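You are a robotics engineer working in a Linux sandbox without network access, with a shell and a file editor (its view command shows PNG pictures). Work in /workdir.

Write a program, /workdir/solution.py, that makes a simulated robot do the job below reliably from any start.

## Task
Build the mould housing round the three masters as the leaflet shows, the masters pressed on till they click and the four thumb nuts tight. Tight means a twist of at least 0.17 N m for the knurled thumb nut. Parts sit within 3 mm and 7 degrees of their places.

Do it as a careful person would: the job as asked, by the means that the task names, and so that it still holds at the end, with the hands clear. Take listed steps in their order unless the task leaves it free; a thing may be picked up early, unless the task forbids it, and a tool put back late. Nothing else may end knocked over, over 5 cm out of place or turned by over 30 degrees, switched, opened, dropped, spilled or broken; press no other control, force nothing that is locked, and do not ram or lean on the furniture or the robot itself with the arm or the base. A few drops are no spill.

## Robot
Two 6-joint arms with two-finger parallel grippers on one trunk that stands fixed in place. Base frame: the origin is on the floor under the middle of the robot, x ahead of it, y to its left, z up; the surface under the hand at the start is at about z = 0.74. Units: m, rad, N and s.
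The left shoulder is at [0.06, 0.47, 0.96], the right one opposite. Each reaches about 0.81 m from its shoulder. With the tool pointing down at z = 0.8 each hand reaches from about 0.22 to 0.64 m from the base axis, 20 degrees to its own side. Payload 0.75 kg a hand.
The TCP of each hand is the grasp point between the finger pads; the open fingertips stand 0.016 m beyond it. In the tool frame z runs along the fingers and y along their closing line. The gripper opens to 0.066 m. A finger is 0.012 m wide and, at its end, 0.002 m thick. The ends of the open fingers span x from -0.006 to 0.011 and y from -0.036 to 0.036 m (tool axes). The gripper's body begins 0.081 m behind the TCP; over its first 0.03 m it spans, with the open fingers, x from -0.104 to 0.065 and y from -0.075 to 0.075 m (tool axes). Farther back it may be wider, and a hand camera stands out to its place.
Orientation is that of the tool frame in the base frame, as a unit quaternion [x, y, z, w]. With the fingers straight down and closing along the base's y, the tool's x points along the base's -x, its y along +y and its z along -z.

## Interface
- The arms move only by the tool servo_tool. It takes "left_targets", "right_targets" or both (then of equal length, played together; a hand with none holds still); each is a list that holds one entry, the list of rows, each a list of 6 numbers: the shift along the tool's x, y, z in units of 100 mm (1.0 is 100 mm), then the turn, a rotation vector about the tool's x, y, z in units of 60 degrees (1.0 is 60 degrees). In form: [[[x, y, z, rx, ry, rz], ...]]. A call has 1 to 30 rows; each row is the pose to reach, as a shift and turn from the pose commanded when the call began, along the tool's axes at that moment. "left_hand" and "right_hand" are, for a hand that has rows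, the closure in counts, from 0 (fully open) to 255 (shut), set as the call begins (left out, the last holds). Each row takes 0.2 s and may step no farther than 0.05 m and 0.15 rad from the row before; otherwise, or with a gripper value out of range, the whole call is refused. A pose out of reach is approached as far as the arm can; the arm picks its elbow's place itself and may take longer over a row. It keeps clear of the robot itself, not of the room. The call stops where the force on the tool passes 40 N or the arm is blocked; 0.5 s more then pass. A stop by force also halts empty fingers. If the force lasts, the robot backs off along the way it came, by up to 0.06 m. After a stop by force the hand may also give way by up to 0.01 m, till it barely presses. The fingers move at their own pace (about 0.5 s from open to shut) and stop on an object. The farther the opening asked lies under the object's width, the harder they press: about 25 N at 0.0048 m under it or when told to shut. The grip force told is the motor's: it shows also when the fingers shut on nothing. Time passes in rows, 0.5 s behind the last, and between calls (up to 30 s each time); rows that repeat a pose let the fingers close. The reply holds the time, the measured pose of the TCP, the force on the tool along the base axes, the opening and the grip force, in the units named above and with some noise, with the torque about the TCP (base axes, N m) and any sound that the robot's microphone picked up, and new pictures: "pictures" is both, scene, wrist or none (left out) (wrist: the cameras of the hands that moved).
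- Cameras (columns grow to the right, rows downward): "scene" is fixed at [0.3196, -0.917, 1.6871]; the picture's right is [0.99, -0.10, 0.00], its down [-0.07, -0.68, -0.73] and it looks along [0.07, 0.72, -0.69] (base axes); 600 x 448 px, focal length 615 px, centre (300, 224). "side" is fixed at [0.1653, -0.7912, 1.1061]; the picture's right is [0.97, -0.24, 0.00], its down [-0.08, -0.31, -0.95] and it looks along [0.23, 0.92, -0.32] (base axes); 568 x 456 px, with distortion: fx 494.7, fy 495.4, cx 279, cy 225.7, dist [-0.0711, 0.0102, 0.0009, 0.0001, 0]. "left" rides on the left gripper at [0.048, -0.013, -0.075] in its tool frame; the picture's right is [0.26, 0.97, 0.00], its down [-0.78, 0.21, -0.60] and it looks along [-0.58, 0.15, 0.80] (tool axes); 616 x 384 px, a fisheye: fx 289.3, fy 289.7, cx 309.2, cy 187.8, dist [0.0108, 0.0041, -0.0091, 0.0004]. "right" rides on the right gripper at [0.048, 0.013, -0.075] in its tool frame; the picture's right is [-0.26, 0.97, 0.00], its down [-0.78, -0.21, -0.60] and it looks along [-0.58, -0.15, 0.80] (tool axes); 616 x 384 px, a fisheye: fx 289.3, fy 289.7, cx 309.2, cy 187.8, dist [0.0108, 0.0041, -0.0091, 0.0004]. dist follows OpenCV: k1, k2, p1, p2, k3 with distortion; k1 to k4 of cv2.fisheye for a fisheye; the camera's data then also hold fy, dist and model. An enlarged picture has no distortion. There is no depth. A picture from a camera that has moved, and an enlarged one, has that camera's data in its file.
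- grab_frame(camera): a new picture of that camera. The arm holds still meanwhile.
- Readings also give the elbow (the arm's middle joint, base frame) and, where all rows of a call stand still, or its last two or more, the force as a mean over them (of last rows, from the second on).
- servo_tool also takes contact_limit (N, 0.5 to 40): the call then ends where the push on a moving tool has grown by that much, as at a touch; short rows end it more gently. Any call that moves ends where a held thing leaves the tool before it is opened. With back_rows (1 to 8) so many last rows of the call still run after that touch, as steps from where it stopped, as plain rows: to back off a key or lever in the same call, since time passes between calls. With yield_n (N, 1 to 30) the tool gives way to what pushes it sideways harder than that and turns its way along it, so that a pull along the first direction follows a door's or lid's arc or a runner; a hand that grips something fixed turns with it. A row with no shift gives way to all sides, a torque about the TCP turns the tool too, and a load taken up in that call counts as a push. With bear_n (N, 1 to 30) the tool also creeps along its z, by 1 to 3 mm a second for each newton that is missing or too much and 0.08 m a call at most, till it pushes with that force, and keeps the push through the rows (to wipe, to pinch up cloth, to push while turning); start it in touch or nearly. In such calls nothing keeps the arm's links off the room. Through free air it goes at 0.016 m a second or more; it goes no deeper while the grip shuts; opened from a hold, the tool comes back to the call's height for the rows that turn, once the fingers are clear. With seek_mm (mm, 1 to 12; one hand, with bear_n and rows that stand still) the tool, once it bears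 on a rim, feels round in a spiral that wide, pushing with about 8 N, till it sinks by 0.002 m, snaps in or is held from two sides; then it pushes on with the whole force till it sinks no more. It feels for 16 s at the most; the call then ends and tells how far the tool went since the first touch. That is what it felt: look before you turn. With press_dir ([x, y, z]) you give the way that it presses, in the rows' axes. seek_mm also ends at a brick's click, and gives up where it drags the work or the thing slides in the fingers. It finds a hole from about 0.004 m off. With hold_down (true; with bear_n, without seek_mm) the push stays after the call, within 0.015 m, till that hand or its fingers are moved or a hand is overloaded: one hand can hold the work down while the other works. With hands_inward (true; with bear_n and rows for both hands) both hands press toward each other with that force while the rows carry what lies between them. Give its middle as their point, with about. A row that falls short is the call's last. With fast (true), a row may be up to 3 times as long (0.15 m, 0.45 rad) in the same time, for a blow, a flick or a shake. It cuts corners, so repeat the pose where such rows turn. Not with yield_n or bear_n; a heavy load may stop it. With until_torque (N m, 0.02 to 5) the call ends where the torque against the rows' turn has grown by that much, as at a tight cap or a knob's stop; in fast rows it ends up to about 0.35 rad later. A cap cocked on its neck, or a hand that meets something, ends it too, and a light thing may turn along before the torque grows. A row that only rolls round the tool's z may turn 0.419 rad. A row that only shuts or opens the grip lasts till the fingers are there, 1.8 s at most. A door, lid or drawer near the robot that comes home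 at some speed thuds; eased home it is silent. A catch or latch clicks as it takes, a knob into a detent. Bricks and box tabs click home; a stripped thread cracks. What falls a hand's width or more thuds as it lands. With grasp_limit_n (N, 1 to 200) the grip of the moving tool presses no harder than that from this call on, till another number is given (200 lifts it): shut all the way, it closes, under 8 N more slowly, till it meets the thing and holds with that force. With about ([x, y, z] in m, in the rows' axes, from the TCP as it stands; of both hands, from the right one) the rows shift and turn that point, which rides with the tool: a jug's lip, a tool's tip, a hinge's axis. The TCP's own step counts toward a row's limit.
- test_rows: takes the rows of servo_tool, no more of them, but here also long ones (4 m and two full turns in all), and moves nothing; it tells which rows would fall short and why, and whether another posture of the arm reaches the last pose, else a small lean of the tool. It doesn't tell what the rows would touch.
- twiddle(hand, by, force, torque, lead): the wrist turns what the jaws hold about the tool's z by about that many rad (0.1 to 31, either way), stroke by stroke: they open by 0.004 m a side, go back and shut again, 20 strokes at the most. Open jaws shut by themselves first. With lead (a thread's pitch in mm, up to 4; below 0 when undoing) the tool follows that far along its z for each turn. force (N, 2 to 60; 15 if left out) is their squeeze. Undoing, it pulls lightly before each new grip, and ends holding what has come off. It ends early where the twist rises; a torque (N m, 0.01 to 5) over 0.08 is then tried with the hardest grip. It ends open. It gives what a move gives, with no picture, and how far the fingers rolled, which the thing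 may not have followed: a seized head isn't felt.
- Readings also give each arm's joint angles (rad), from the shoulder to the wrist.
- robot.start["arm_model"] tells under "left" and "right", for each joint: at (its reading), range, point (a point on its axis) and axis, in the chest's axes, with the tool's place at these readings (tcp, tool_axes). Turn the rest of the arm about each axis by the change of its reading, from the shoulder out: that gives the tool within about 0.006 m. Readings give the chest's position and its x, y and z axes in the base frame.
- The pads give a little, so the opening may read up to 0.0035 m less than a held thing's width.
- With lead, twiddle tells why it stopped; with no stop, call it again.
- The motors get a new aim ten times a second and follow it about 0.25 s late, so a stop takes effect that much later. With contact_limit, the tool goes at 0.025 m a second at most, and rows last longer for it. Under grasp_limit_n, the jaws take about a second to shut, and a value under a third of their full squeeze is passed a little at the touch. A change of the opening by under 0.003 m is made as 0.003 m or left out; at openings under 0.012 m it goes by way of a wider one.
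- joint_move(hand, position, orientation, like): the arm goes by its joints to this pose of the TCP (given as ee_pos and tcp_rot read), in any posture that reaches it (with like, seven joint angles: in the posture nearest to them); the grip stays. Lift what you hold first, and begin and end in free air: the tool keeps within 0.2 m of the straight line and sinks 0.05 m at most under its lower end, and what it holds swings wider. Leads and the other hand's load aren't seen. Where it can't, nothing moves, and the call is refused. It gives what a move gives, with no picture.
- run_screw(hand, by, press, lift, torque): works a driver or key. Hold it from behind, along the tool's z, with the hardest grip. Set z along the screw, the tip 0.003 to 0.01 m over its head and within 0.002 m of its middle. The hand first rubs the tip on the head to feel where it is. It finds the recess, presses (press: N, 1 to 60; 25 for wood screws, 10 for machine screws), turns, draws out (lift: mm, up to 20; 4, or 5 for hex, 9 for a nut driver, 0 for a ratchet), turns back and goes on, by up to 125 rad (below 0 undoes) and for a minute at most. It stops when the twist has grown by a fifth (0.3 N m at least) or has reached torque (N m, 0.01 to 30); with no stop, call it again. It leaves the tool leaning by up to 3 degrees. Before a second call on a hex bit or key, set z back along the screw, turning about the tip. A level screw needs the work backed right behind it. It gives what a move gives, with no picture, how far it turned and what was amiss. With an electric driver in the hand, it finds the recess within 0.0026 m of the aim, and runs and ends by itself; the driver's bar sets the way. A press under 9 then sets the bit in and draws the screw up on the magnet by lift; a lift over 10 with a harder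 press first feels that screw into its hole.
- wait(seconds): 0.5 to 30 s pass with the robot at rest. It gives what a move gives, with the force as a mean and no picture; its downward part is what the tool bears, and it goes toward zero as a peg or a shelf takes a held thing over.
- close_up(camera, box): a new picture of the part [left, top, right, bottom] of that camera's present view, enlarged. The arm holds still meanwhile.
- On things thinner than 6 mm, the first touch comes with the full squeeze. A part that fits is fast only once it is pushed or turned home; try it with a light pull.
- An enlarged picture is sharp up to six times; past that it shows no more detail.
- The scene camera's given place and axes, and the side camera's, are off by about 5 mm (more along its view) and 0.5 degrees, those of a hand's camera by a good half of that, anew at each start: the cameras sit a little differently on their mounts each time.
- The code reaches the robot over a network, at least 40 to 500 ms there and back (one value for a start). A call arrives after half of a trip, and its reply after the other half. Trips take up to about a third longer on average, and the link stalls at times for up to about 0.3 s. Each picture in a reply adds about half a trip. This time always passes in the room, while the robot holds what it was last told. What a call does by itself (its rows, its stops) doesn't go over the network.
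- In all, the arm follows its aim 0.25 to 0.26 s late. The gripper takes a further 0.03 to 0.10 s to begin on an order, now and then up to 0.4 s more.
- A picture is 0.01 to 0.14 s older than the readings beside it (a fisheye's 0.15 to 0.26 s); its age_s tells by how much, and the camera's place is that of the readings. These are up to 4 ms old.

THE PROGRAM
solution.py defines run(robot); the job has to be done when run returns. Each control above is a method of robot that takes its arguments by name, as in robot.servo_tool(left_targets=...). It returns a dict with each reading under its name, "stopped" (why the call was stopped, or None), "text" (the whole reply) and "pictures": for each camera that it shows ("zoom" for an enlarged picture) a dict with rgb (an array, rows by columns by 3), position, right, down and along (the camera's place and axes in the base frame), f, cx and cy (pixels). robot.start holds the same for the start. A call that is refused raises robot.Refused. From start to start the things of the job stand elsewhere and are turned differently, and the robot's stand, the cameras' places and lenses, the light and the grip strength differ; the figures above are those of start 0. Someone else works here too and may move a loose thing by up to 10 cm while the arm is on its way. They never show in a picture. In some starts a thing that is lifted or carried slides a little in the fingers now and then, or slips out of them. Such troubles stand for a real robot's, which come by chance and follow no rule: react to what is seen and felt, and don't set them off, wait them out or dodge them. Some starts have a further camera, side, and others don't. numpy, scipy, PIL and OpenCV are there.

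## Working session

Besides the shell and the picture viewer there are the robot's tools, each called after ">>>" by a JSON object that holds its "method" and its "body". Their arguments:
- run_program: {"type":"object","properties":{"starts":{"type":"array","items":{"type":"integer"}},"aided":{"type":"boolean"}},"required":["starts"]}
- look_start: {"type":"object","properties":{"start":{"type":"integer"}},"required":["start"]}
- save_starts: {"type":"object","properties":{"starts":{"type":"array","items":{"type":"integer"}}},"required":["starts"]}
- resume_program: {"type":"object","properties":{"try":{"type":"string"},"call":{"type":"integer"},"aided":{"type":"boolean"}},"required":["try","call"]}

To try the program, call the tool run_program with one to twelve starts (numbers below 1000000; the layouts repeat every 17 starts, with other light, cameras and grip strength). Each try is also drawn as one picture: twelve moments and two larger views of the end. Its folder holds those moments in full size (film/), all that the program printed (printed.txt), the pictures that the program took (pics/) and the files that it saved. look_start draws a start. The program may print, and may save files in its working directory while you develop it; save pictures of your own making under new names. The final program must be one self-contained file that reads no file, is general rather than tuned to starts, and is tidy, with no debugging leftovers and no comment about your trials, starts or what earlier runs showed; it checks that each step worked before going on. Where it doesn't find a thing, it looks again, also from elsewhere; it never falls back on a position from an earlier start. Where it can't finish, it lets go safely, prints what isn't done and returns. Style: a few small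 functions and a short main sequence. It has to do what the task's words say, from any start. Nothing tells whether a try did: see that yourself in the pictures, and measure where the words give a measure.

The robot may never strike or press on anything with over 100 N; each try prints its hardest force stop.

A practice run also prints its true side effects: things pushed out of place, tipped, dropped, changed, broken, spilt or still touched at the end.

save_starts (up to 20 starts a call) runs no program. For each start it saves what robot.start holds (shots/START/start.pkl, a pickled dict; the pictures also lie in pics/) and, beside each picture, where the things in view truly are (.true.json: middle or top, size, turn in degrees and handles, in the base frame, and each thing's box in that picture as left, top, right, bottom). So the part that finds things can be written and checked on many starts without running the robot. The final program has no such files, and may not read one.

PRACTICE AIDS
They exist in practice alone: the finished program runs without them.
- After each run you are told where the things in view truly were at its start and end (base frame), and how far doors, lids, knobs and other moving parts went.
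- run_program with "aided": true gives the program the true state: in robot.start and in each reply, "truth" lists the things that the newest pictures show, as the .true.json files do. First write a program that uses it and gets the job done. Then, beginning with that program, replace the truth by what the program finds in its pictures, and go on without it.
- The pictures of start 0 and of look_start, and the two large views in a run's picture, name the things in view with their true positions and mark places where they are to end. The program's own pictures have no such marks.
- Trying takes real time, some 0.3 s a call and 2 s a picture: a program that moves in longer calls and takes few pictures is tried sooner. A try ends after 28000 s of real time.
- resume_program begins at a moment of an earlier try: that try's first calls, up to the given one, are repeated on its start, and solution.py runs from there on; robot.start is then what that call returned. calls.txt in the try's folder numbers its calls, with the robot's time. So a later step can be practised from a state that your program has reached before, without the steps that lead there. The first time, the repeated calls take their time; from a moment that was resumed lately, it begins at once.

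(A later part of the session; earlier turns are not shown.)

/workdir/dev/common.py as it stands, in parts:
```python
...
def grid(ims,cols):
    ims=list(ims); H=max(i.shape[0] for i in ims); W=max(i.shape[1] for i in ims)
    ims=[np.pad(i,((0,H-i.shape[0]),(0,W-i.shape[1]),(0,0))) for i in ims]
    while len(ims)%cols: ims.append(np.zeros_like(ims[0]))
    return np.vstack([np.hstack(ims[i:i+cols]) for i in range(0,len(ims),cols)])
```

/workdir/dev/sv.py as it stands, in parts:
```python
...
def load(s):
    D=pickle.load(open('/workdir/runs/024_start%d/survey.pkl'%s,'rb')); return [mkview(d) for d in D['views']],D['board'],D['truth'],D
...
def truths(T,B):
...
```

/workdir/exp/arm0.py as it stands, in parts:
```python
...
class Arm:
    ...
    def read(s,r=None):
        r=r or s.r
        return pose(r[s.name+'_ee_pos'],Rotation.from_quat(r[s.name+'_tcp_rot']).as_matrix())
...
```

```bash
cd /workdir && cat src/g_bench.py src/h_plan.py src/j_hands.py
```

```text
# ---------------------------------------------------------------- moving about

class Bench:
    """The two arms and what is known of the things before them."""

    def __init__(self, robot):
        self.robot, self.arms = robot, [Arm(robot, name) for name in ("left", "right")]
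        self.things, self.blind, self.calibration = [], True, None
        self.board = self.plate = shift(0.47, 0, PLATE_HEIGHT)

    def move_plate(self, T):
        for thing in self.things:
            if thing.slot is not None:
                thing.T = T @ inv(self.plate) @ thing.T
        self.plate = T

    def other(self, arm):
        return self.arms[arm is self.arms[0]]

    def relief(self, *without):
        held = [arm.held for arm in self.arms]
        return Relief(self.board, self.plate, [t for t in self.things if t not in without and t not in held], self.blind)


def load_points(arm):
    points = hand_points(round(arm.width / 2 / MM))
    if arm.held is None:
        return points
    return np.r_[points, apply(arm.hold, arm.held.kind.shape.skin(4 * MM))]


def rest_pose(arm):
    return hand_down((0.22, 0.44 * arm.side, 1.0))


def raised(arm, T, height):
    """A pose this much higher, drawn in toward the shoulder as far as the arm's reach demands."""
    inward = unit((arm.shoulder - T[:3, 3]) * (1, 1, 0))
    poses = pose(height * UP + np.outer(np.arange(0, 0.1, 0.005), inward)) @ T
    return poses[np.argmax(arm.slack(poses) > 0.02)]


def route(bench, arm, goal):
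    """A clear way to a pose: straight by the joints, or over the top."""
    relief, points, start = bench.relief(), load_points(arm), arm.tool
    best = (0, None)
    for rise, drop in sorted(itertools.product((0, 0.03, 0.06, 0.1, 0.16), repeat=2), key=sum):
        stops = [start] + [raised(arm, T, h) for T, h in ((start, rise), (goal, drop)) if h] + [goal]
        fine = np.concatenate([arm.way(a, b, 8 * MM, 0.05) for a, b in zip(stops, stops[1:])])
        room = relief.room(fine, points)
        inner = relief.room(shift(z=-10 * MM) @ fine, points)[4:-4]
        level = room.min() and room.min() + min(inner, default=3)
        if level > best[0]:
            best = level, stops
        if level >= min(room[0], room[-1]) + 3:
            break
    if not best[0]:
        raise Trouble("no clear way for the " + arm.name + " arm")
    return np.concatenate([arm.way(a, b) for a, b in zip(best[1], best[1][1:])])


def travel(bench, arm, goal, opening=None):
    if not arm.follow(route(bench, arm, goal), opening, 2):
        raise Trouble("the " + arm.name + " arm was stopped on its way")


def park(bench, arm):
    if gap(arm.tool, rest_pose(arm))[0] > 0.03:
        travel(bench, arm, rest_pose(arm))


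def viewpoints(bench, arm, point, distances, leans=(0, 20, 40)):
    """Poses within reach and clear of everything in which the camera sees a point just past the fingertips."""
    heading = np.arctan2(*(point - arm.shoulder)[1::-1])
    poses = np.array([hand_down((0, 0, 0), heading + roll * DEG, lean * DEG, heading + side * DEG)
                      for roll in range(-150, 151, 30) for lean in leans for side in (-50, 0, 50)[lean == 0:3 - (lean == 0)]])
    sight = unit(FINGERTIP - arm.eye[:3, 3])
    poses = np.concatenate([pose(point - apply(poses, arm.eye[:3, 3] + distance * sight)) @ poses for distance in distances])
    poses = poses[arm.slack(poses) > 0.08]
    return poses[bench.relief().room(shift(z=-10 * MM) @ poses, load_points(arm)) == 3]


def find_plate(bench, arm):
    """Look down from one place after another till the plate is seen, stripe and all."""
    for x, y, roll in [(0.3, 0.15, 0), (0.4, 0.2, -0.4), (0.28, 0.05, 0.3), (0.36, 0.33, -0.8), (0.42, 0.1, -1.2)]:
        T = hand_down((x, y * arm.side, 1.06), roll * arm.side, 0.15, -0.7 * arm.side)
        if arm.slack(T) < 0:
            continue
        travel(bench, arm, T)
        view = arm.look()
        guess = spot_plate(view)
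        fits = [sight_plate(view, guess @ rot_z(half_turn)) for half_turn in (0, np.pi)]
        stripes = [apply(fit.T, np.linspace((-62.5, -50, 0), (-62.5, 50, 0), 21) * MM) for fit in fits]
        reds = [(view.clear(s) & (tone_level(view.sample(view.pixels(s)), "red") > 30)).sum() for s in stripes]
        if max(reds) > 7 and fits[np.argmax(reds)].support > 0.55:
            return fits[np.argmax(reds)].T
    raise Trouble("the base plate is not found")


def calibrate(bench, arm, count=8):
    """Sight the plate from postures that differ as much as possible, and solve for the arm's errors."""
    poses = viewpoints(bench, arm, bench.plate[:3, 3], (0.21, 0.26), (0, 15, 30, 45))
    joints = arm.joints(poses) * (3, 3, 3, 2, 2, 1)
    chosen = [np.argmin(abs(joints[:, 5]))]
    while len(chosen) < count:
        chosen.append(np.linalg.norm(joints[:, None] - joints[chosen], axis=2).min(1).argmax())
    views = []
    for T in poses[sorted(chosen, key=lambda k: joints[k, 5])]:
        travel(bench, arm, T)
        views.append(arm.look(apply(arm.tool, arm.fingers.corners[arm.fingers.corners[:, 2] > 0]), 35))
    fits = [sight_plate(view, bench.plate) for view in views]
    good = [(view, fit) for view, fit in zip(views, fits) if fit.support > 0.55]
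    if len(good) < count / 2 + 1:
        raise Trouble("the plate is seen too seldom to calibrate the " + arm.name + " arm")
    for view, fit in good:
        bench.calibration.add(arm, view, fit)
    bench.calibration.eyes[bench.arms.index(arm)] = fit_fingers(arm, views[::3])
    bench.calibration.solve()
    bench.board = bench.plate = bench.calibration.plate


def overview(bench, arm, x, y, distance=0.3):
    """A wide picture round a place of the board, as much from above as the arm can."""
    poses = viewpoints(bench, arm, apply(bench.board, (x * MM, y * MM, -BOARD_DEPTH * MM)), (distance,), (0, 12, 24, 36))
    if not len(poses):
        return []
    cameras = poses @ arm.eye
    cost = 3 * cameras[:, 2, 2] + abs(cameras[:, 0, 0]) + 0.2 * abs(arm.joints(poses) - arm.joints(arm.tool)).max(1)
    travel(bench, arm, poses[cost.argmin()], OPENING)
    return [arm.look()]


# ---------------------------------------------------------------- choosing grasps and regrasps

REGRASP, SPARE = 4.0, 6 * MM


class Slot:
    """Where a part has to go, in the plate's axes; it begins to engage at entry above that."""

    def __init__(self, kind, x, y, z, entry, yaw=0):
        self.kind, self.T, self.entry = kind, shift(x * MM, y * MM, z * MM) @ rot_z(yaw * DEG), entry * MM
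        self.thing = None


def strain(arm, relief, poses, widths, rise=30 * MM):
    """How awkward tool poses are for an arm; infinite where it cannot reach them or would touch something."""
    costs = np.full(poses.shape[:-2], np.inf)
    halves = np.broadcast_to(np.round((widths / 2 + SPARE) / MM).astype(int), costs.shape)
    for half in np.unique(halves):
        fit = (halves == half) & (abs(poses[..., 2, 1]) < 0.2) & (poses[..., 2, 2] < -0.5)
        if fit.any():
            slack = np.minimum(arm.slack(poses[fit]), arm.slack(shift(z=rise) @ poses[fit]))
            fit[fit] = slack > 0.03
            room = relief.room(poses[fit], hand_points(int(half)))
            steep = np.maximum(poses[fit][:, 2, 2] + 0.7, 0)
            stretch = 0.25 / (arm.joints(poses[fit])[:, 2] - 0.2) ** 2
            costs[fit] = 0.05 / slack[slack > 0.03] + stretch + np.array([np.inf, 3, 0.7, 0])[room] + 8 * steep
    return costs


def free_spots(bench, relief, count=9):
    """Level places, well apart and far from everything, where a part may be put down."""
    x, y = np.mgrid[-165:100:10, -305:306:10].reshape(2, -1) * MM
    grid = np.ix_(*(low + np.arange(n) * MM for low, n in zip(relief.LOW, relief.SIZE)))
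    free = cv2.distanceTransform(np.uint8(relief.heights < ground_height(*grid) + 2 * MM), cv2.DIST_L2, 3)
    places = np.c_[x, y, ground_height(x, y)]
    clearance = free[relief.cells(places)] * MM
    merit = np.where(clearance > 35 * MM, np.minimum(clearance, 0.06) - 0.08 * abs(y) - 0.2 * abs(x + 0.145), -np.inf)
    spots = []
    while len(spots) < count and merit.max() > -np.inf:
        spots.append(places[merit.argmax()])
        merit[np.linalg.norm(places - spots[-1], axis=1) < 55 * MM] = -np.inf
    return bench.board @ pose(spots)


def stances(kind):
    """Ways to let a part go on the ground: its pose, the rest that it comes to, and how far it topples into that."""
    options = []
    for number, (tilt, spin) in enumerate(kind.stances):
        for topple in (0, kind.topple / 2, kind.topple) if tilt == 0 else (0,):
            for twist in {spin, kind.stances[-1][1]} if tilt == 0 else (spin,):
                for side in (1, -1) if tilt + topple else (1,):
                    T = kind.grounded(rot_y(side * (tilt + topple) * DEG) @ rot_z(twist * DEG))
                    for yaw in range(0, 360, 15):
                        rest = (yaw + 90 - 90 * side) % (360 // kind.flips) if tilt else (yaw + twist) % (360 // kind.spins)
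                        options.append((rot_z(yaw * DEG) @ T, 24 * number + rest // 15, topple))
    return map(np.array, zip(*options))


@functools.cache
def hands_apart(kind):
    """For each grasp of one hand and each of the other (on each like of the part), whether both fit on it at once."""
    second = (kind.likes[:, None] @ kind.grasps).reshape(-1, 4, 4)
    points = np.r_[PALM.skin(20 * MM), finger_shape(8).skin(9 * MM)]
    solids = PALM.solids + finger_shape(8).solids
    apart = np.zeros((len(kind.grasps), len(second)), bool)
    for k, first in enumerate(kind.grasps):
        wide = np.flatnonzero(second[:, :3, 2] @ first[:3, 2] < 0.2)
        moved = apply(inv(first) @ second[wide], points)
        apart[k, wide] = np.all([solid.distance(moved).min(1) > 12 * MM for solid in solids], 0)
    return apart.reshape(len(kind.grasps), len(kind.likes), -1)


class Plan:
    """The cheapest way to get a part into its slot, by way of the board or the other hand where need be."""

    def __init__(self, bench, thing, slot):
        self.bench, self.thing, self.slot, self.kind = bench, thing, slot, thing.kind
        self.relief = bench.relief(thing)
        self.seats = bench.plate @ slot.T @ self.kind.likes
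        self.onward = np.array([self.seating(arm, self.kind.grasps, self.kind.widths).min(0) for arm in bench.arms])
        self.direct, self.stops = self.onward.copy(), None

    def seating(self, arm, grasps, widths):
        lean = np.arccos(np.clip(-grasps[:, 2, 2], -1, 1))
        off_centre = np.hypot(*apply(grasps, PINCH)[:, :2].T)
        costs = strain(arm, self.relief, self.seats[:, None] @ grasps, widths - 3 * MM, self.slot.entry + 12 * MM)
        return costs + 4 * lean ** 2 + 20 * off_centre

    def add_stops(self):
        """Work out what it costs to go on from each place and rest on the board."""
        kind, spots = self.kind, free_spots(self.bench, self.relief)
        poses, rests, topples = stances(kind)
        self.stops = (spots[:, None] @ poses).reshape(-1, 4, 4)
        rests = (48 * np.arange(len(spots))[:, None] + rests).ravel()
        topples = np.tile(topples, len(spots))
        costs = np.array([strain(arm, self.relief, self.stops[:, None] @ kind.grasps, kind.widths) for arm in self.bench.arms])
        for _ in range(3):
            worth = np.full(rests.max() + 1, np.inf)
            np.minimum.at(worth, rests[topples == 0], (costs + self.onward[:, None]).min((0, 2))[topples == 0])
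            self.worth = worth[rests] + REGRASP + topples / 20
            self.onward = np.minimum(self.direct, (costs + self.worth[:, None]).min(1))

    def meetings(self, giver, grasps):
        """For a wall in these grasps: the cheapest pose in the air to pass it on, and the other hand's grasp."""
        kind, taker = self.kind, self.bench.other(giver)
        air = pose((0.34, 0, 0.93)) @ (rot_x(np.arange(24) * 15 * DEG) @ rot_z(np.array([0, np.pi]))[:, None]).reshape(-1, 4, 4)
        second = (kind.likes[:, None] @ kind.grasps).reshape(-1, 4, 4)
        costs = []
        for arm, held in ((giver, grasps), (taker, second)):
            poses = air[:, None] @ held
            slack = np.minimum(arm.slack(poses), arm.slack(poses @ shift(z=-50 * MM)))
            costs.append(np.where((slack > 0.1) & (poses[..., 2, 2] < 0.05), 0.2 / np.maximum(slack, 0.1), np.inf))
        nearest = np.add(*gap(grasps[:, None], kind.grasps) * np.array([30, 1])[:, None, None]).argmin(1)
        onward = np.tile(self.direct[self.bench.arms.index(taker)], len(kind.likes))
        taking = np.where(hands_apart(kind).reshape(len(kind.grasps), -1)[nearest], onward, np.inf)
        total = (costs[0].T[:, :, None] + costs[1] + taking[:, None]).reshape(len(grasps), -1)
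        where, which = np.unravel_index(total.argmin(1), costs[1].shape)
        return total.min(1) + REGRASP, air[where], which

    def first_grasp(self):
        """Cost, arm, like of the part and number of the grasp with which to pick it up."""
        kind = self.kind
        poses = (self.thing.T @ kind.likes)[:, None] @ kind.grasps
        costs = np.array([strain(arm, self.relief, poses, kind.widths) for arm in self.bench.arms])
        costs += 2 * (1 + poses[..., 2, 2])
        if (costs + self.onward[:, None]).min() > REGRASP + 2:
            if kind.topple:
                self.add_stops()
            elif kind.tone == "blue":
                self.onward = np.minimum(self.direct, [self.meetings(arm, kind.grasps)[0] for arm in self.bench.arms])
        total = costs + self.onward[:, None]
        side, like, number = np.unravel_index(total.argmin(), total.shape)
        return total.min(), self.bench.arms[side], like, number

    def next_move(self, arm):
        """What to do with the part as it truly sits in the hand: the kind of move and its goal."""
        grasp, width = inv(arm.hold)[None], np.array([arm.width + 1.5 * MM])
        costs = self.seating(arm, grasp, width)[:, 0]
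        options = [(costs.min(), "seat", self.slot.T @ self.kind.likes[costs.argmin()])]
        if costs.min() > REGRASP and self.kind.topple:
            if self.stops is None:
                self.add_stops()
            costs = strain(arm, self.relief, self.stops @ grasp, width) + self.worth
            options.append((costs.min(), "rest", self.stops[costs.argmin()]))
        elif costs.min() > REGRASP and self.kind.tone == "blue":
            costs, air, which = self.meetings(arm, grasp)
            options.append((costs[0], "pass", (air[0], *divmod(which[0], len(self.kind.grasps)))))
        cost, move, goal = min(options, key=lambda option: option[0])
        if cost == np.inf:
            raise Trouble("no way to go on with the " + self.kind.name)
        return move, goal


def leaflet():
    """All slots in the order of the leaflet's steps."""
    top = 48 - POCKET_DEPTH
    return ([Slot(kind, 0, y, kind.half[2] / MM + 0.5, PEG_TOP - 0.5) for kind, y in ((EGG, 40), (CRYSTAL, 0), (CONE, -40))]
            + [Slot(POST, x, y, top - 24, STUD_TOP + POCKET_DEPTH) for x, y in STUDS[::-1]]
            + [Slot(LONG_WALL, x, 0, 22, top) for x in (45, -45)]
            + [Slot(SHORT_WALL, 0, y, 22, top, 90) for y in (75, -75)]
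            + [Slot(FRAME, 0, 0, top + 3, STUD_TOP - top)]
            + [Slot(NUT, x, y, STUD_TOP + 4.8, 1.7) for x, y in STUDS[::-1]])


# ---------------------------------------------------------------- fine motions

class Approach:
    """Toward a goal along a line in short steps, steered by the readings so that given points keep to that line."""

    EASE = np.array([1.3, 2, 3, 10, 10, 12]) * 1e-3

    def __init__(self, arm, goal, points=(FINGERTIP,), axis=UP):
        self.arm, self.goal, self.points, self.axis = arm, goal, np.array(points), axis
        self.focus = self.points.mean(0)
        self.across = np.eye(3) - np.outer(axis, axis)

    @property
    def height(self):
        return (apply(self.arm.tool, self.focus) - apply(self.goal, self.focus)) @ self.axis

    @property
    def stray(self):
        return np.linalg.norm((apply(self.arm.tool, self.points) - apply(self.goal, self.points)) @ self.across, axis=1).max()

    def step(self, rise, gain=0.6):
        """Move along the line; sideways it is mostly the wrist that steers, as it has the least friction."""
        arm, along = self.arm, np.eye(3) - self.across
        rates = arm.rates(self.focus)
        miss = np.r_[(apply(self.goal, self.focus) - apply(arm.tool, self.focus)) @ self.across,
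                     to_vector(self.goal @ inv(arm.tool))[3:]]
        care = (np.kron(np.diag([1, 0]), self.across / (0.3 * MM) ** 2 + along / (2 * MM) ** 2)
                + np.kron(np.diag([0, 1]), self.across / (0.45 * DEG) ** 2 + along / (0.15 * DEG) ** 2))
        steer = np.linalg.solve(rates.T @ care @ rates + np.diag(self.EASE ** -2), rates.T @ care @ miss)
        advance = np.linalg.solve(rates, np.r_[rise * self.axis, 0, 0, 0])
        if not arm.drive(arm.joints(arm.target) + gain * steer + advance):
            raise Trouble("the " + arm.name + " arm was stopped")

    def swoop(self, level, opening=None):
        """Go to a level without steering."""
        end = pose(level * self.axis) @ self.goal
        count = int(max(gap(self.arm.tool, end) / np.array([10 * MM, 0.1]))) + 2
        if not self.arm.follow(between(self.arm.tool, end, np.arange(1, count + 1) / count), opening):
            raise Trouble("the " + self.arm.name + " arm was stopped")

    def sink(self, level, step=3 * MM):
        """Go on to a level; tells whether nothing was in the way."""
        mark, idle, free = self.height, 0, max(self.arm.load, 1.5)
        while self.height > level + 0.7 * MM:
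            drop = np.clip(self.height - level, 1.2 * MM, step)
            self.step(-drop, 0.6 if self.arm.load < free + 2 else 0.2)
            idle += drop
            if self.height < mark - 0.8 * MM:
                mark, idle, free = self.height, 0, min(max(self.arm.load, 1.5), free + 0.5)
            if self.arm.load > free + 8 or idle > 5 * MM and self.arm.load > free + 3.5 or idle > 16 * MM:
                self.step(idle + 2 * MM, 0)
                return False
        return True

    def line_up(self, tolerance, tries=7):
        for _ in range(tries):
            if self.stray < tolerance:
                break
            self.step(0, 0.7)

    def climb(self, level):
        for _ in range(20):
            if self.height > level:
                break
            self.step((8 if self.arm.load > -2 else 4.5) * MM)


# ---------------------------------------------------------------- picking and placing

GOOD_MATCH = 0.35


def screens(bench, thing):
    """What may hide a thing: the plate's studs, and other things close to it."""
    near = [t for t in bench.things if t is not thing and np.linalg.norm(t.T[:3, 3] - thing.T[:3, 3]) < 0.13]
    hands = [(arm.fingers, arm.tool) for arm in bench.arms if arm.held is thing]
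    return [(t.kind.shape, t.T) for t in near] + [(FITTINGS, bench.board)] + hands


def sight(bench, arm, thing, spread):
    """Refine a thing's pose in a new picture; tells how well it matched."""
    view = arm.look(thing.corners, 25)
    fit = fit_pose([view], thing.kind.shape, thing.T, spread, screens(bench, thing), (24, 14, 7, 4))
    debug_fit(bench, arm, view, thing, fit)
    if fit.support > GOOD_MATCH:
        thing.T = fit.T
    return fit.support > GOOD_MATCH


def track_plate(bench, arm, point, spread=2):
    """Measure anew where the plate stands, as it can slide; the picture is taken round a point of it."""
    view = arm.look(point + block((-35, 35), (-35, 35), (-35, 0)))
    covers = [(thing.kind.shape, thing.T) for thing in bench.things]
    fit = fit_pose([view], PLATE, bench.plate, doubt((spread, spread, 0.02), (0.005, 0.005, spread / 3)), covers, (24, 14, 7, 4))
    debug_plate(bench, view, fit, covers)
    if fit.support > 0.45:
        bench.move_plate(fit.T)
    return fit.support


def inspect(bench, arm):
    """Measure how the part sits in the fingers."""
    thing = arm.held
    if arm.width < 0.4 * thing.kind.widths.min():
        raise Trouble("the " + thing.kind.name + " is not in the hand")
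    thing.T = arm.tool @ arm.hold
    sight(bench, arm, thing, seen_from(arm.hold, doubt((1.5, 0.4, 1.5), (1, 4, 1))))
    arm.hold = inv(arm.tool) @ thing.T


def close_on(arm, thing, like, number):
    """Shut the fingers on a thing, which comes to lie square and midway between them."""
    kind = thing.kind
    arm.grip(0)
    arm.grip(0)
    if abs(arm.width + 1.5 * MM - kind.widths[number]) > 3.5 * MM:
        raise Trouble("the fingers missed the " + kind.name)
    hold = inv(arm.tool) @ thing.T @ kind.likes[like]
    pinch = hold @ kind.grasps[number] @ pose(PINCH)
    squared = about(pinch[:3, 3], swing(pinch[:3, 1], (0, 1, 0)))
    arm.held, arm.hold = thing, shift(y=-pinch[1, 3]) @ squared @ hold


def pick(bench, arm, thing, like, number):
    kind = thing.kind
    grasp = kind.likes[like] @ kind.grasps[number]
    park(bench, bench.other(arm))
    top = thing.corners[:, 2].max() - apply(thing.T @ grasp, FINGERTIP)[2]
    travel(bench, arm, raised(arm, thing.T @ grasp, top + 18 * MM), kind.widths[number] + 2 * SPARE)
    sight(bench, arm, thing, seen_from(thing.T, doubt((3, 3, 0.7), (1.5, 1.5, 0.01 if kind.round else 4))))
    approach = Approach(arm, thing.T @ grasp)
    approach.swoop(top + 4 * MM)
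    approach.sink(6 * MM, 6 * MM)
    approach.sink(0)
    if approach.height > 3 * MM:
        approach.swoop(top + 18 * MM)
        raise Trouble("the fingers cannot get round the " + kind.name)
    approach.line_up(1.2 * MM, 3)
    close_on(arm, thing, like, number)
    approach.climb(14 * MM if kind.tone == "blue" else 4 * MM)
    approach.swoop(35 * MM)
    inspect(bench, arm)


def let_go(bench, arm, spare=SPARE):
    """Open the fingers and draw them up clear of the part."""
    thing, approach = arm.held, Approach(arm, arm.tool)
    thing.T, arm.held = arm.tool @ arm.hold, None
    arm.follow(arm.tool[None], arm.width + 1.5 * MM + 2 * spare, 2)
    top = thing.corners[:, 2].max() - apply(arm.tool, FINGERTIP)[2]
    approach.climb(min(top, 12 * MM))
    approach.swoop(top + 20 * MM)


def bring(bench, arm, T, entry):
    """Carry the part to just above a pose and see how it sits in the fingers."""
    travel(bench, arm, shift(z=entry + 20 * MM) @ T @ inv(arm.hold))
    inspect(bench, arm)


def lowering(arm, T):
    """The approach that takes the held part down to a pose, steered by its lowest points."""
    corners = arm.held.kind.shape.corners
    heights = apply(T, corners)[:, 2]
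    return Approach(arm, T @ inv(arm.hold), apply(arm.hold, corners[heights < heights.min() + 2 * MM]))


def put_down(bench, arm, T):
    bring(bench, arm, T, 0)
    thing, approach = arm.held, lowering(arm, T)
    approach.swoop(7 * MM)
    approach.sink(-4 * MM)
    let_go(bench, arm)
    thing.T = settled(bench, thing.kind, thing.T)
    sight(bench, arm, thing, seen_from(thing.T, doubt((3, 3, 0.7), (1.5, 1.5, 0.01 if thing.kind.round else 4))))


def settled(bench, kind, T):
    """The rest on the ground that is nearest to a pose."""
    poses = (T @ kind.likes)[:, None]
    rests = np.array(kind.rests)
    like, rest = np.unravel_index((poses[..., 2, :3] * rests[:, 2, :3]).sum(-1).argmax(), (len(poses), len(rests)))
    T = poses[like, 0]
    corners = apply(T, kind.shape.corners)
    foot = corners[corners[:, 2].argmin()]
    T = about(foot, swing(T[:3, :3] @ rests[rest, 2, :3], UP)) @ T
    T[2, 3] = bench.board[2, 3] + ground_height(*apply(inv(bench.board), T[:3, 3])[:2]) + rests[rest, 2, 3]
    return T


def hand_over(bench, giver, T, like, number):
    """Pass a wall to the other hand in the air."""
    taker, thing = bench.other(giver), giver.held
    grasp = thing.kind.likes[like] @ thing.kind.grasps[number]
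    travel(bench, giver, T @ inv(giver.hold))
    inspect(bench, giver)
    travel(bench, taker, thing.T @ grasp @ shift(z=-45 * MM), 24 * MM)
    sight(bench, taker, thing, doubt(1.5, 1))
    goal = thing.T @ grasp
    approach = Approach(taker, goal, axis=-goal[:3, 2])
    approach.swoop(8 * MM)
    approach.line_up(2 * MM, 3)
    approach.swoop(0)
    approach.line_up(1 * MM, 4)
    close_on(taker, thing, like, number)
    giver.held = None
    giver.grip(24 * MM)
    Approach(giver, giver.tool, axis=-giver.tool[:3, 2]).swoop(50 * MM)
    park(bench, giver)
    inspect(bench, taker)
    return taker


def insert(bench, arm, slot, seat):
    """Lower the part into its slot, lifting it and aiming anew each time it catches."""
    for attempt in range(8):
        aside = rot_z(2.4 * attempt)[:3, 0] * 0.45 * MM * np.sqrt(max(attempt - 1, 0))
        bring(bench, arm, bench.plate @ seat, slot.entry)
        track_plate(bench, arm, apply(bench.plate, seat[:3, 3]))
        approach = lowering(arm, pose(aside) @ bench.plate @ seat)
        approach.swoop(slot.entry + 10 * MM)
        approach.sink(slot.entry + 2.5 * MM, 2 * MM)
        approach.line_up(0.5 * MM)
        debug_step(approach, "gate")
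        if approach.sink(slot.entry - 4 * MM, 1.5 * MM):
            approach.sink(min(6 * MM, slot.entry), 7 * MM)
            approach.sink(-5 * MM, 2.5 * MM)
        debug_step(approach, "end")
        if approach.height < 2.2 * MM:
            return
        approach.climb(slot.entry + 3 * MM)
    raise Trouble("the " + slot.kind.name + " does not go in")


def press_home(bench, thing):
    """Press a master on with both fingertips on its shoulders, harder and harder till it clicks."""
    kind, relief = thing.kind, bench.relief(thing)
    holds = np.array([T @ shift(np.sign(T[2, 0].round(3)) * 4 * MM) for T, _, _ in grasps(0, [(0, 0, kind.shoulder[1])], ANGLES[:4])])
    holds = (kind.likes[:, None] @ holds).reshape(-1, 4, 4)
    costs = [strain(arm, relief, thing.T @ holds, 2 * kind.shoulder[0] * MM) + 4 * (1 + holds[:, 2, 2]) for arm in bench.arms]
    costs += np.array([0.15 * gap(arm.tool, thing.T @ holds)[1] + 3 * gap(arm.tool, thing.T)[0] for arm in bench.arms])
    side, number = np.unravel_index(costs.argmin(), costs.shape)
    arm = bench.arms[side]
    park(bench, bench.other(arm))
    travel(bench, arm, shift(z=32 * MM) @ thing.T @ holds[number], 2 * kind.shoulder[0] * MM)
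    sight(bench, arm, thing, doubt((1.5, 1.5, 0.1), (0.3, 0.3, 0.01 if kind.round else 2)))
    approach, arm.heard = Approach(arm, thing.T @ holds[number]), ""
    approach.swoop(16 * MM)
    approach.sink(3 * MM)
    approach.line_up(1 * MM, 3)
    approach.sink(-2 * MM, 2 * MM)
    aim, give = arm.joints(arm.target), -arm.rates(FINGERTIP)[2] / STIFFNESS
    for force in range(4, 37, 4):
        if "snap" in arm.heard or approach.stray > 5 * MM or arm.load > 32 or not arm.drive(aim + np.outer([force - 2, force], give)):
            break
        debug_step(approach, "press %d" % force)
    arm.follow(arm.tool[None], rest=2)
    arm.grip(arm.width + 12 * MM)
    approach.swoop(35 * MM)
    return "snap" in arm.heard
```

```bash
cd /workdir && cat src/k_nuts.py exp/lib.py exp/h0.py exp/h1.py exp/e13.py dev/sv.py dev/common.py dev/ed.py mk.sh
```

```text
# ---------------------------------------------------------------- screwing the nuts down

PITCH, NUT_SEAT, TIGHT = 0.8 * MM, 57.5 * MM, 0.17
ARC_STEP, NUT_OPENING = 7.5 * DEG, 38 * MM


def longest_run(flags):
    edges = np.flatnonzero(np.diff(np.r_[0, flags, 0])).reshape(-1, 2)
    return slice(*max(edges, key=np.ptp, default=(0, 0)))


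def stroke_arc(bench, arm, thing):
    """The longest clockwise sweep of grasps round a nut's axis that an arm can make, relative to the nut's middle."""
    relief, best = bench.relief(thing), (0, None)
    seated = shift(*thing.T[:2, 3], bench.plate[2, 3] + NUT_SEAT)
    for grasp, _, lean in grasps(0, [(0, 0, 0.5)], (0, 15, 30, 40, 50, 60)):
        arc = rot_z(-np.arange(96) * ARC_STEP) @ grasp @ shift(0 if lean else 3 * MM)
        fine = np.minimum(arm.slack(seated @ arc), arm.slack(shift(z=25 * MM) @ seated @ arc)) > 0.08
        fine &= arm.joints(seated @ arc)[:, 2] > 0.55
        fine &= relief.room(shift(z=-1.5 * MM) @ seated @ arc, hand_points(19)) == 3
        fine[1:] &= abs(np.diff(arm.joints(seated @ arc), axis=0)).max(1) < 0.3
        arc = arc[longest_run(fine)][:37]
        merit = len(arc) * (1 - lean / 150)
        if merit > best[0]:
            best = merit, arc
    return best + (arm,)


def twist(arm, centre):
    """The torque about the upright through a point that works against a clockwise turn, the joints' friction included."""
    force, moment = (np.array(arm.reply[arm.name + name]) for name in ("_force", "_moment"))
    return (moment + np.cross(arm.tool[:3, 3] - centre, force))[2]


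class Strokes:
    """One hand at a nut on its stud: it grips, turns along an arc, lets go and goes back."""

    def __init__(self, bench, arm, thing, arc):
        self.bench, self.arm, self.thing, self.arc, self.at = bench, arm, thing, arc, len(arc) // 2
        self.turned, self.twists = 0, []
        travel(bench, arm, shift(z=25 * MM) @ self.pose(self.at), NUT_OPENING)
        self.look()
        approach = Approach(arm, self.pose(self.at))
        approach.swoop(10 * MM)
        approach.sink(0.5 * MM)

    @property
    def height(self):
        return self.thing.T[2, 3] - self.bench.plate[2, 3]

    def pose(self, at):
        return pose(self.thing.T[:3, 3]) @ rot_z(-at * ARC_STEP) @ self.arc[0]

    def look(self):
        before = self.thing.T
        if not sight(self.bench, self.arm, self.thing, doubt((2.5, 2.5, 0.7), (0.3, 0.3, 0.01))):
            raise Trouble("the nut is not seen on its stud")
        moved, self.thing.T = self.thing.T, before
        self.bench.move_plate(shift(*(moved - before)[:2, 3]) @ self.bench.plate)
        self.thing.T = moved

    def move(self, end, opening=None):
        """Go to a place on the arc; if the grip is to change, the fingers first get time for that."""
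        stops = np.linspace(self.at, end, int(np.ceil(abs(end - self.at))) + 1)
        stops = np.r_[stops[:1].repeat(0 if opening is None else 3), stops[1:]]
        done, self.at = self.arm.follow(self.pose(stops), opening, free=bool(opening)), end
        if not done and self.arm.width > 15 * MM:
            raise Trouble("the " + self.arm.name + " arm was stopped at a nut")

    def regrip(self, at, look=False):
        self.move(at, NUT_OPENING)
        if look:
            self.look()
        approach = Approach(self.arm, self.pose(at))
        debug_step(approach, "regrip")
        if approach.height < -3 * MM:
            approach.climb(-2.5 * MM)
        if approach.height > 2.5 * MM:
            approach.sink(1 * MM)
        approach.line_up((1.2 if look else 2.5) * MM, 2)

    def turn(self, end, opening=None):
        """Turn the nut on, and give the twist that it then answers with."""
        angle = (end - self.at) * ARC_STEP
        self.move(end, opening)
        self.turned += angle
        self.thing.T = shift(z=-np.clip(self.height - NUT_SEAT, 0, angle * PITCH / (2 * np.pi))) @ self.thing.T
        self.twists.append(twist(self.arm, self.thing.T[:3, 3]))
        debug_turn(self)
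        return self.twists[-1]

    def stroke(self, look):
        """A whole stroke, in pieces; tells whether the nut seems to have met the frame."""
        self.regrip(0, look)
        piece = 4 if self.turned > 5 * 2 * np.pi - len(self.arc) * ARC_STEP else 12
        ends = np.linspace(0, len(self.arc) - 1, (len(self.arc) - 2) // piece + 2)[1:]
        return any(self.turn(end, 0 if end == ends[0] else None) > 0.21 for end in ends)

    def wrench(self):
        """Turn slowly in a fresh grip, and give the twist beyond the joints' friction."""
        friction = np.percentile(self.twists, 30)
        self.regrip(len(self.arc) / 2 - 1.5, True)
        twists = [self.turn(self.at + 0.55, None if k else 0) for k in range(4)]
        return np.mean(sorted(twists)[1:]) - friction

    def leave(self):
        self.arm.follow(self.arm.tool[None], NUT_OPENING, 2)
        Approach(self.arm, self.arm.tool).swoop(25 * MM)


def screw_down(bench, thing):
    """Run a nut down and tighten it till it twice answers with more than the twist asked for."""
    merit, arc, arm = max((stroke_arc(bench, arm, thing) for arm in bench.arms), key=lambda option: option[0])
    if merit < 2:
        raise Trouble("no hand can turn the nut")
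    park(bench, bench.other(arm))
    strokes, met, firm, net = Strokes(bench, arm, thing, arc), False, 0, 0
    for count in range(1, 120):
        if met:
            net = strokes.wrench()
            debug_wrench(strokes, net)
            met, firm = net > 0.06 or firm > 0, firm + (net > TIGHT + 0.03)
        else:
            met = strokes.stroke(count % 6 == 0)
        if firm == 2 or strokes.turned > 8.5 * 2 * np.pi:
            break
    strokes.leave()
    strokes.look()
    if firm < 2 or strokes.height > NUT_SEAT + 1.5 * MM:
        raise Trouble("the nut does not get tight")
    return net


import pickle, time, os
np.set_printoptions(precision=2,suppress=True,linewidth=200)
KINDS={'egg':EGG,'cone':CONE,'crystal':CRYSTAL,'post':POST,'long':LONG_WALL,'short':SHORT_WALL,'frame':FRAME,'nut':NUT}
def v6(T): return to_vector(T)*([1000]*3+[1/DEG]*3)
def save_state(bench,f):
    pickle.dump(dict(plate=bench.plate,droop=[a.droop for a in bench.arms],cal=(bench.calibration.x,bench.calibration.eyes,bench.calibration.sightings),arms=[(a.errors,a.eye,a.aim,a.hold,bench.things.index(a.held) if a.held else None) for a in bench.arms],lens=[a.lens for a in []],
      things=[(t.kind.name,t.T,t.slot) for t in bench.things],pics={k:v for k,v in bench.robot.start['pictures'].items()}),open(f,'wb'))
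def load_state(robot,f):
    S=pickle.load(open(f,'rb')); robot.start['pictures']=S['pics']; b=Bench(robot); b.blind=False
    b.calibration=Calibration(b.arms,np.eye(4)); b.calibration.x,b.calibration.eyes,b.calibration.sightings=S['cal']
    b.board=b.calibration.plate; b.plate=S.get('plate',b.board)
    for a,d in zip(b.arms,S.get('droop',[])): a.droop=d
    for n,T,sl in S['things']:
        t=Thing([k for k in KINDS.values() if k.name==n][0],T); t.slot=sl; b.things.append(t)
    for a,(e,eye,aim,hold,k) in zip(b.arms,S['arms']): a.errors,a.eye,a.aim,a.hold=e,eye,aim,hold; a.held=None if k is None else b.things[k]
    return b
NS=[0]
def snap(view,items=(),tag=''):
    im=view.rgb[...,::-1].copy()
    for k,(shape,T) in enumerate(items):
        e,at,n=visible_edges(view,shape,T,[x for x in items if x[1] is not T],limit=1500)
        for p in at: cv2.circle(im,(int(p[0]*16),int(p[1]*16)),10,[(255,0,255),(0,255,255),(255,255,0)][k%3],-1,cv2.LINE_AA,4)
    cv2.putText(im,tag,(5,18),0,.6,(0,0,255),2); NS[0]+=1; cv2.imwrite('s%03d.jpg'%NS[0],im)
def truth_T(bench,rep,thing):
    tr=rep.get('truth') or []
    key=[n for n,v in KINDS.items() if v is thing.kind][0]
    c=[t for t in tr if key in t['name']]
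    if not c: return None
    B=bench.board@inv(TRUEPLATE)
    t=min(c,key=lambda t:np.linalg.norm(apply(B,t['centre'])-thing.T[:3,3]))
    return np.r_[apply(inv(TRUEPLATE),t['centre'])*1000,t['yaw'],t['tilt']]
TRUEPLATE=shift(.47,.04,.763)
def rel(bench,T): return v6(inv(bench.board)@T)
def err(arm,T):
    return np.r_[(arm.tool[:3,3]-T[:3,3])*1000,v6(arm.tool@inv(T))[3:]]
def say(arm,tag=''):
    r=arm.reply; print(tag,'|',r['stopped'],'F',r[arm.name+'_force'],'M',r[arm.name+'_moment'],'w',r[arm.name+'_width'],r[arm.name+'_finger_force'],'|',[l for l in r['text'].split('\n') if not l.startswith(('left_','right_','chest','time','left joints','right joints'))])
def creep(arm,T,step=3*MM,log=False,**kw):
    start=arm.tool; n=int(np.ceil(gap(start,T)[0]/step))
    for D in between(start,T,np.arange(1,n+1)/n):
        if not arm.play([D@inv(arm.tool)@arm.target],**kw): return False
        if log: print('   creep',err(arm,D),arm.reply[arm.name+'_force'])
    return True
def line(arm,T,step=10*MM,opening=None,**kw):
    goal=T@inv(arm.tool)@arm.target; d,a=gap(arm.target,goal); n=int(max(d/step,a/.1))+1
    return arm.play(between(arm.target,goal,np.arange(1,n+1)/n),opening,**kw)
def settle(arm,T,n=3):
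    for _ in range(n):
        if gap(arm.tool,T)[0]<.5*MM: break
        line(arm,T)
def grip(arm,opening,**kw):
    arm.play([arm.target],opening,**kw)
def see(bench,arm,thing,spread,tag,T=None):
    T=thing.T if T is None else T
    v=arm.look(apply(T,thing.kind.shape.corners),25)
    f=fit_pose([v],thing.kind.shape,T,spread,reaches=(24,14,7,4))
    snap(v,[(thing.kind.shape,f.T)],tag); print(tag,'fit',rel(bench,f.T),'sup %.2f'%f.support,f.count,'change',v6(inv(T)@f.T))
    return f
def truth(bench,arm,thing):
    r=bench.robot.grab_frame(camera='scene'); print('   truth',truth_T(bench,r,thing))
OBS=[]
def debug_fit(bench,arm,view,thing,fit):
    tag='%d %s %s'%(NS[0]+1,thing.kind.name,'held' if arm.held is thing else '')
    snap(view,[(thing.kind.shape,fit.T)],tag); print(tag,'fit',rel(bench,fit.T),'sup %.2f'%fit.support,fit.count,'change',v6(inv(thing.T)@fit.T))
    if 'truth' in bench.robot.start and TRUTH: truth(bench,arm,thing)
    OBS.append(dict(kind=thing.kind.name,T=fit.T,T0=thing.T,held=arm.held is thing,view={k:v for k,v in vars(view).items() if k!='screens'},width=arm.width,tool=arm.tool,plate=bench.plate))
def debug_plate(bench,view,fit,covers):
    view.screens=view.screens+covers; snap(view,[(PLATE,fit.T)],'%d plate'%(NS[0]+1)); print(NS[0],'plate',rel(bench,fit.T),'sup %.2f'%fit.support,fit.count,'sd',np.sqrt(np.diag(np.linalg.inv(fit.information[:2,:2]+np.eye(2))))*1000)
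def tr_all(bench,tag=''):
    r=bench.robot.grab_frame(camera='scene'); return [(np.round((np.array(t['centre'])-TRUEPLATE[:3,3])*1000).tolist(),t['yaw']) for t in r['truth'] if ('nut' in t['name'] and t['centre'][2]>.8) or 'frame' in t['name']]
def debug_step(ap,tag): (STEPS.append if tag=='regrip' else print)('    %s h %.1f stray %.2f load %.1f w %.1f %s'%(tag,ap.height*1000,ap.stray*1000,ap.arm.load,ap.arm.width*1000,ap.arm.heard))
TRUTH=True
LAGS=[]
_follow=Arm.follow
def follow(self,poses,*a,**k):
    q0=self.joints(self.tool); r=_follow(self,poses,*a,**k); LAGS.append((self.name,q0,self.joints(np.array(poses)),self.joints(self.target),self.reply[self.name+'_joint angles'],err(self,poses[-1]))); return r
Arm.follow=follow
_step=Approach.step
STEPS=[]
def step(self,rise,gain=.6):
    _step(self,rise,gain); a=self.arm; STEPS.append('%s t%.0f dz %.1f h %.1f miss %s rot %s load %.1f w %.1f'%(a.name[0],a.reply['time'],rise*1000,self.height*1000,(apply(a.tool,self.focus)-apply(self.goal,self.focus))[:2]*1000,v6(a.tool@inv(self.goal))[3:],a.load,a.width*1000))
Approach.step=step
def dump(bench):
    open('steps.txt','w').write('\n'.join(STEPS)); pickle.dump((OBS,LAGS),open('obs.pkl','wb')); save_state(bench,'state.pkl')
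def install(bench,thing,slot):
    for k in range(4):
        t0=time.process_time(); plan=Plan(bench,thing,slot); cost,arm,like,number=plan.first_grasp()
        print('==',thing.kind.name,'cost %.1f'%cost,arm.name,like,number,thing.kind.angles[number],'cpu %.1f'%(time.process_time()-t0),'t',arm.reply['time'])
        pick(bench,arm,thing,like,number)
        move,goal=plan.next_move(arm); print('  ',move,'hold',v6(arm.hold@thing.kind.grasps[number]))
        if move=='pass':
            arm=hand_over(bench,arm,*goal); move,goal=plan.next_move(arm); print('  ',move)
        if move=='rest': put_down(bench,arm,goal)
        else:
            insert(bench,arm,slot,goal)
            if thing.kind is NUT: return arm
            let_go(bench,arm); thing.slot=0; sight(bench,arm,thing,doubt(1.5,2))
            if thing.kind is POST: thing.T=pose((*thing.T[:2,3],bench.plate[2,3]+.021))@rot_z(np.arctan2(thing.T[1,0],thing.T[0,0])); sight(bench,arm,thing,doubt((1,1,.02),(.02,.02,2)))
            return arm

def guess_yaw(bench,arm,thing,tilt):
    P=viewpoints(bench,arm,thing.T[:3,3],(.16,),(0,20)); travel(bench,arm,P[np.argmin(gap(arm.tool,P)[1])],66*MM); v=arm.look(thing.T[:3,3]+block((-30,30),(-30,30),(-10,10)))
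    k=thing.kind
    H=[pose(thing.T[:3,3])@rot_z(a*DEG)@rot_y(tilt*DEG)@rot_z(k.stances[-1][1]*DEG) for a in range(0,360//k.flips,10)]
    F=[fit_pose([v],k.shape,T,seen_from(T,doubt((2,2,1),(1,1,5) if tilt>80 else 5)),reaches=(24,14,7,4)) for T in H]; f=max(F,key=lambda f:f.support); debug_fit(bench,arm,v,thing,f); thing.T=f.T
def wall_slot(bench,s):
    P=[apply(inv(bench.plate),t.T[:3,3]) for t in bench.things if t.kind is POST]
    a,b=[min(P,key=lambda p:np.linalg.norm(p-apply(s.T,(0,k*(s.kind.half[1]+.007),0)))) for k in (1,-1)]
    s.T=shift(*((a+b)/2)[:2],s.T[2,3])@rot_z(np.arctan2(*(a-b)[1::-1])-np.pi/2); print('wall slot',v6(s.T),np.linalg.norm(a-b))

def debug_turn(s): STEPS.append('   turn %.0f %s tw %.2f w %.1f'%(s.turned/DEG,err(s.arm,s.pose(s.at))[:3],s.twists[-1],s.arm.width*1000))
def debug_wrench(s,net): print('WRENCH %.3f'%net,np.round(s.twists[-4:],2),'turned %.0f'%(s.turned/DEG),s.arm.heard)
def run(robot):
    bench=Bench(robot); L,R=bench.arms; t0=time.time()
    park(bench,R); R.zero()
    bench.calibration=Calibration(bench.arms,find_plate(bench,L)); bench.board=bench.plate=bench.calibration.plate
    calibrate(bench,L); park(bench,L); L.zero(); calibrate(bench,R)
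    V=[]
    for arm in (R,L):
        for x,y in [(-130,70),(-130,290),(0,330),(130,300),(130,100),(0,100)]:
            V+=overview(bench,arm,x,y*arm.side)
        park(bench,arm)
    C=bench.calibration; print('plate',v6(bench.plate),'res %.2f'%np.std(C.misses(C.x)[31:]),len(V),[len(s) for s in C.sightings],'cpu %.0f'%time.process_time())
    r=robot.grab_frame(camera='scene')
    pickle.dump(dict(views=[{k:v for k,v in vars(w).items() if k!='screens'}|dict(tool=w.screens[0][1]) for w in V],truth=robot.start['truth']+r['truth'],scene=r['pictures']['scene'],board=bench.board),open('survey.pkl','wb'))
    save_state(bench,'state.pkl')
import sys; sys.path.insert(0,'/workdir/dev')
from common import *
import glob,os
g=load_src(*sorted(os.path.relpath(f,'/workdir') for f in glob.glob('/workdir/src/[a-p]*.py')))
globals().update({k:v for k,v in g.items() if not k.startswith('__')})
STARTS=[0,1,2,3,4,6,7,8,9,10,15,16]
def mkview(d):
    v=View.__new__(View); v.__dict__.update(d); v.screens=[(finger_shape(round(d.get('width',.066)/2/MM)),d['tool'])]; return v
def load(s):
    D=pickle.load(open('/workdir/runs/024_start%d/survey.pkl'%s,'rb')); return [mkview(d) for d in D['views']],D['board'],D['truth'],D
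KN={'egg':EGG,'cone':CONE,'crystal':CRYSTAL,'post':POST,'long':LONG_WALL,'short':SHORT_WALL,'frame':FRAME,'nut':NUT}
def truths(T,B):
    fr=[t for t in T if 'frame' in t['name']][0]['centre']; P=np.array([fr[0]-.04,fr[1]-.23,.763]); out=[]
    for t in T:
        k=[v for n,v in KN.items() if n in t['name']]
        if not k: continue
        p=np.array(t['centre'])-P
        if not any(o[0] is k[0] and np.linalg.norm(o[1]-p)<.005 for o in out): out.append((k[0],p,t['yaw'],t['tilt']))
    return out
import sys, pickle, glob, json
def load_src(*files,g=None):
    g=g if g is not None else {}
    for f in files: exec(compile(open('/workdir/'+f).read(),f,'exec'),g)
    return g
import numpy as np, cv2
np.set_printoptions(precision=3,suppress=True,linewidth=200)
def draw(g,view,items,scale=1.5,screens=()):
    im=cv2.resize(view.rgb[...,::-1],None,fx=scale,fy=scale,interpolation=cv2.INTER_CUBIC)
    for k,(shape,T) in enumerate(items):
        e,at,n=g['visible_edges'](view,shape,T,screens,limit=3000)
        for p in (at+0.5)*scale-0.5: cv2.circle(im,(int(p[0]*16),int(p[1]*16)),12,[(255,0,255),(0,255,255),(255,255,0)][k%3],-1,cv2.LINE_AA,4)
    return im
def grid(ims,cols):
    ims=list(ims); H=max(i.shape[0] for i in ims); W=max(i.shape[1] for i in ims)
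    ims=[np.pad(i,((0,H-i.shape[0]),(0,W-i.shape[1]),(0,0))) for i in ims]
    while len(ims)%cols: ims.append(np.zeros_like(ims[0]))
    return np.vstack([np.hstack(ims[i:i+cols]) for i in range(0,len(ims),cols)])
def sub(f,a,b,n=1):
    s=open(f).read()
    if s.count(a)<1: print('NOT FOUND',f,repr(a[:70])); return
    open(f,'w').write(s.replace(a,b) if n==0 else s.replace(a,b,n))
def cut(f,start,end,new=''):
    s=open(f).read(); i=s.index(start); j=s.index(end,i) if end else len(s); open(f,'w').write(s[:i]+new+s[j:])
#!/bin/bash
cd /workdir; cat src/[a-p]*.py exp/lib.py "$@" > solution.py; python3 -m py_compile solution.py && echo built
```

```bash
cd /workdir && cat > dev/show_sv.py <<'E'
exec(open('/workdir/dev/sv.py').read())
s=int(sys.argv[1]); V,B,T,D=load(s)
ims=[v.rgb[...,::-1] for v in V]
cv2.imwrite('out/t.jpg',grid(ims,3),[1,88])
for k,p,y,t in truths(T,B): print(k.name,p*1000,y,t)
E
python3 dev/show_sv.py 4
```

```text
post [-68. 207.  12.] 162.0 0
post [-69. 376. -11.] -58.0 90
post [158. 243. -11.] -20.0 90
post [110. -57.  12.] -32.0 0
long wall [  80. -225.   10.] -90.0 0
long wall [  25. -225.   10.] -90.0 0
short wall [ -30. -225.   10.] -90.0 0
short wall [ -85. -225.   10.] -90.0 0
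frame [ 40. 230.   3.] -90.0 0
egg [-139.  -52.   -1.] 150.0 105
crystal [-135.  100.    6.] -90.0 0
cone [-122.    1.   -4.] 101.0 108
nut [-183. -294.   -6.] 175.0 0
nut [-167. -165.   -6.] -11.0 0
nut [-112. -391.  -17.] -40.0 0
nut [  23. -351.  -11.] -180.0 90
```

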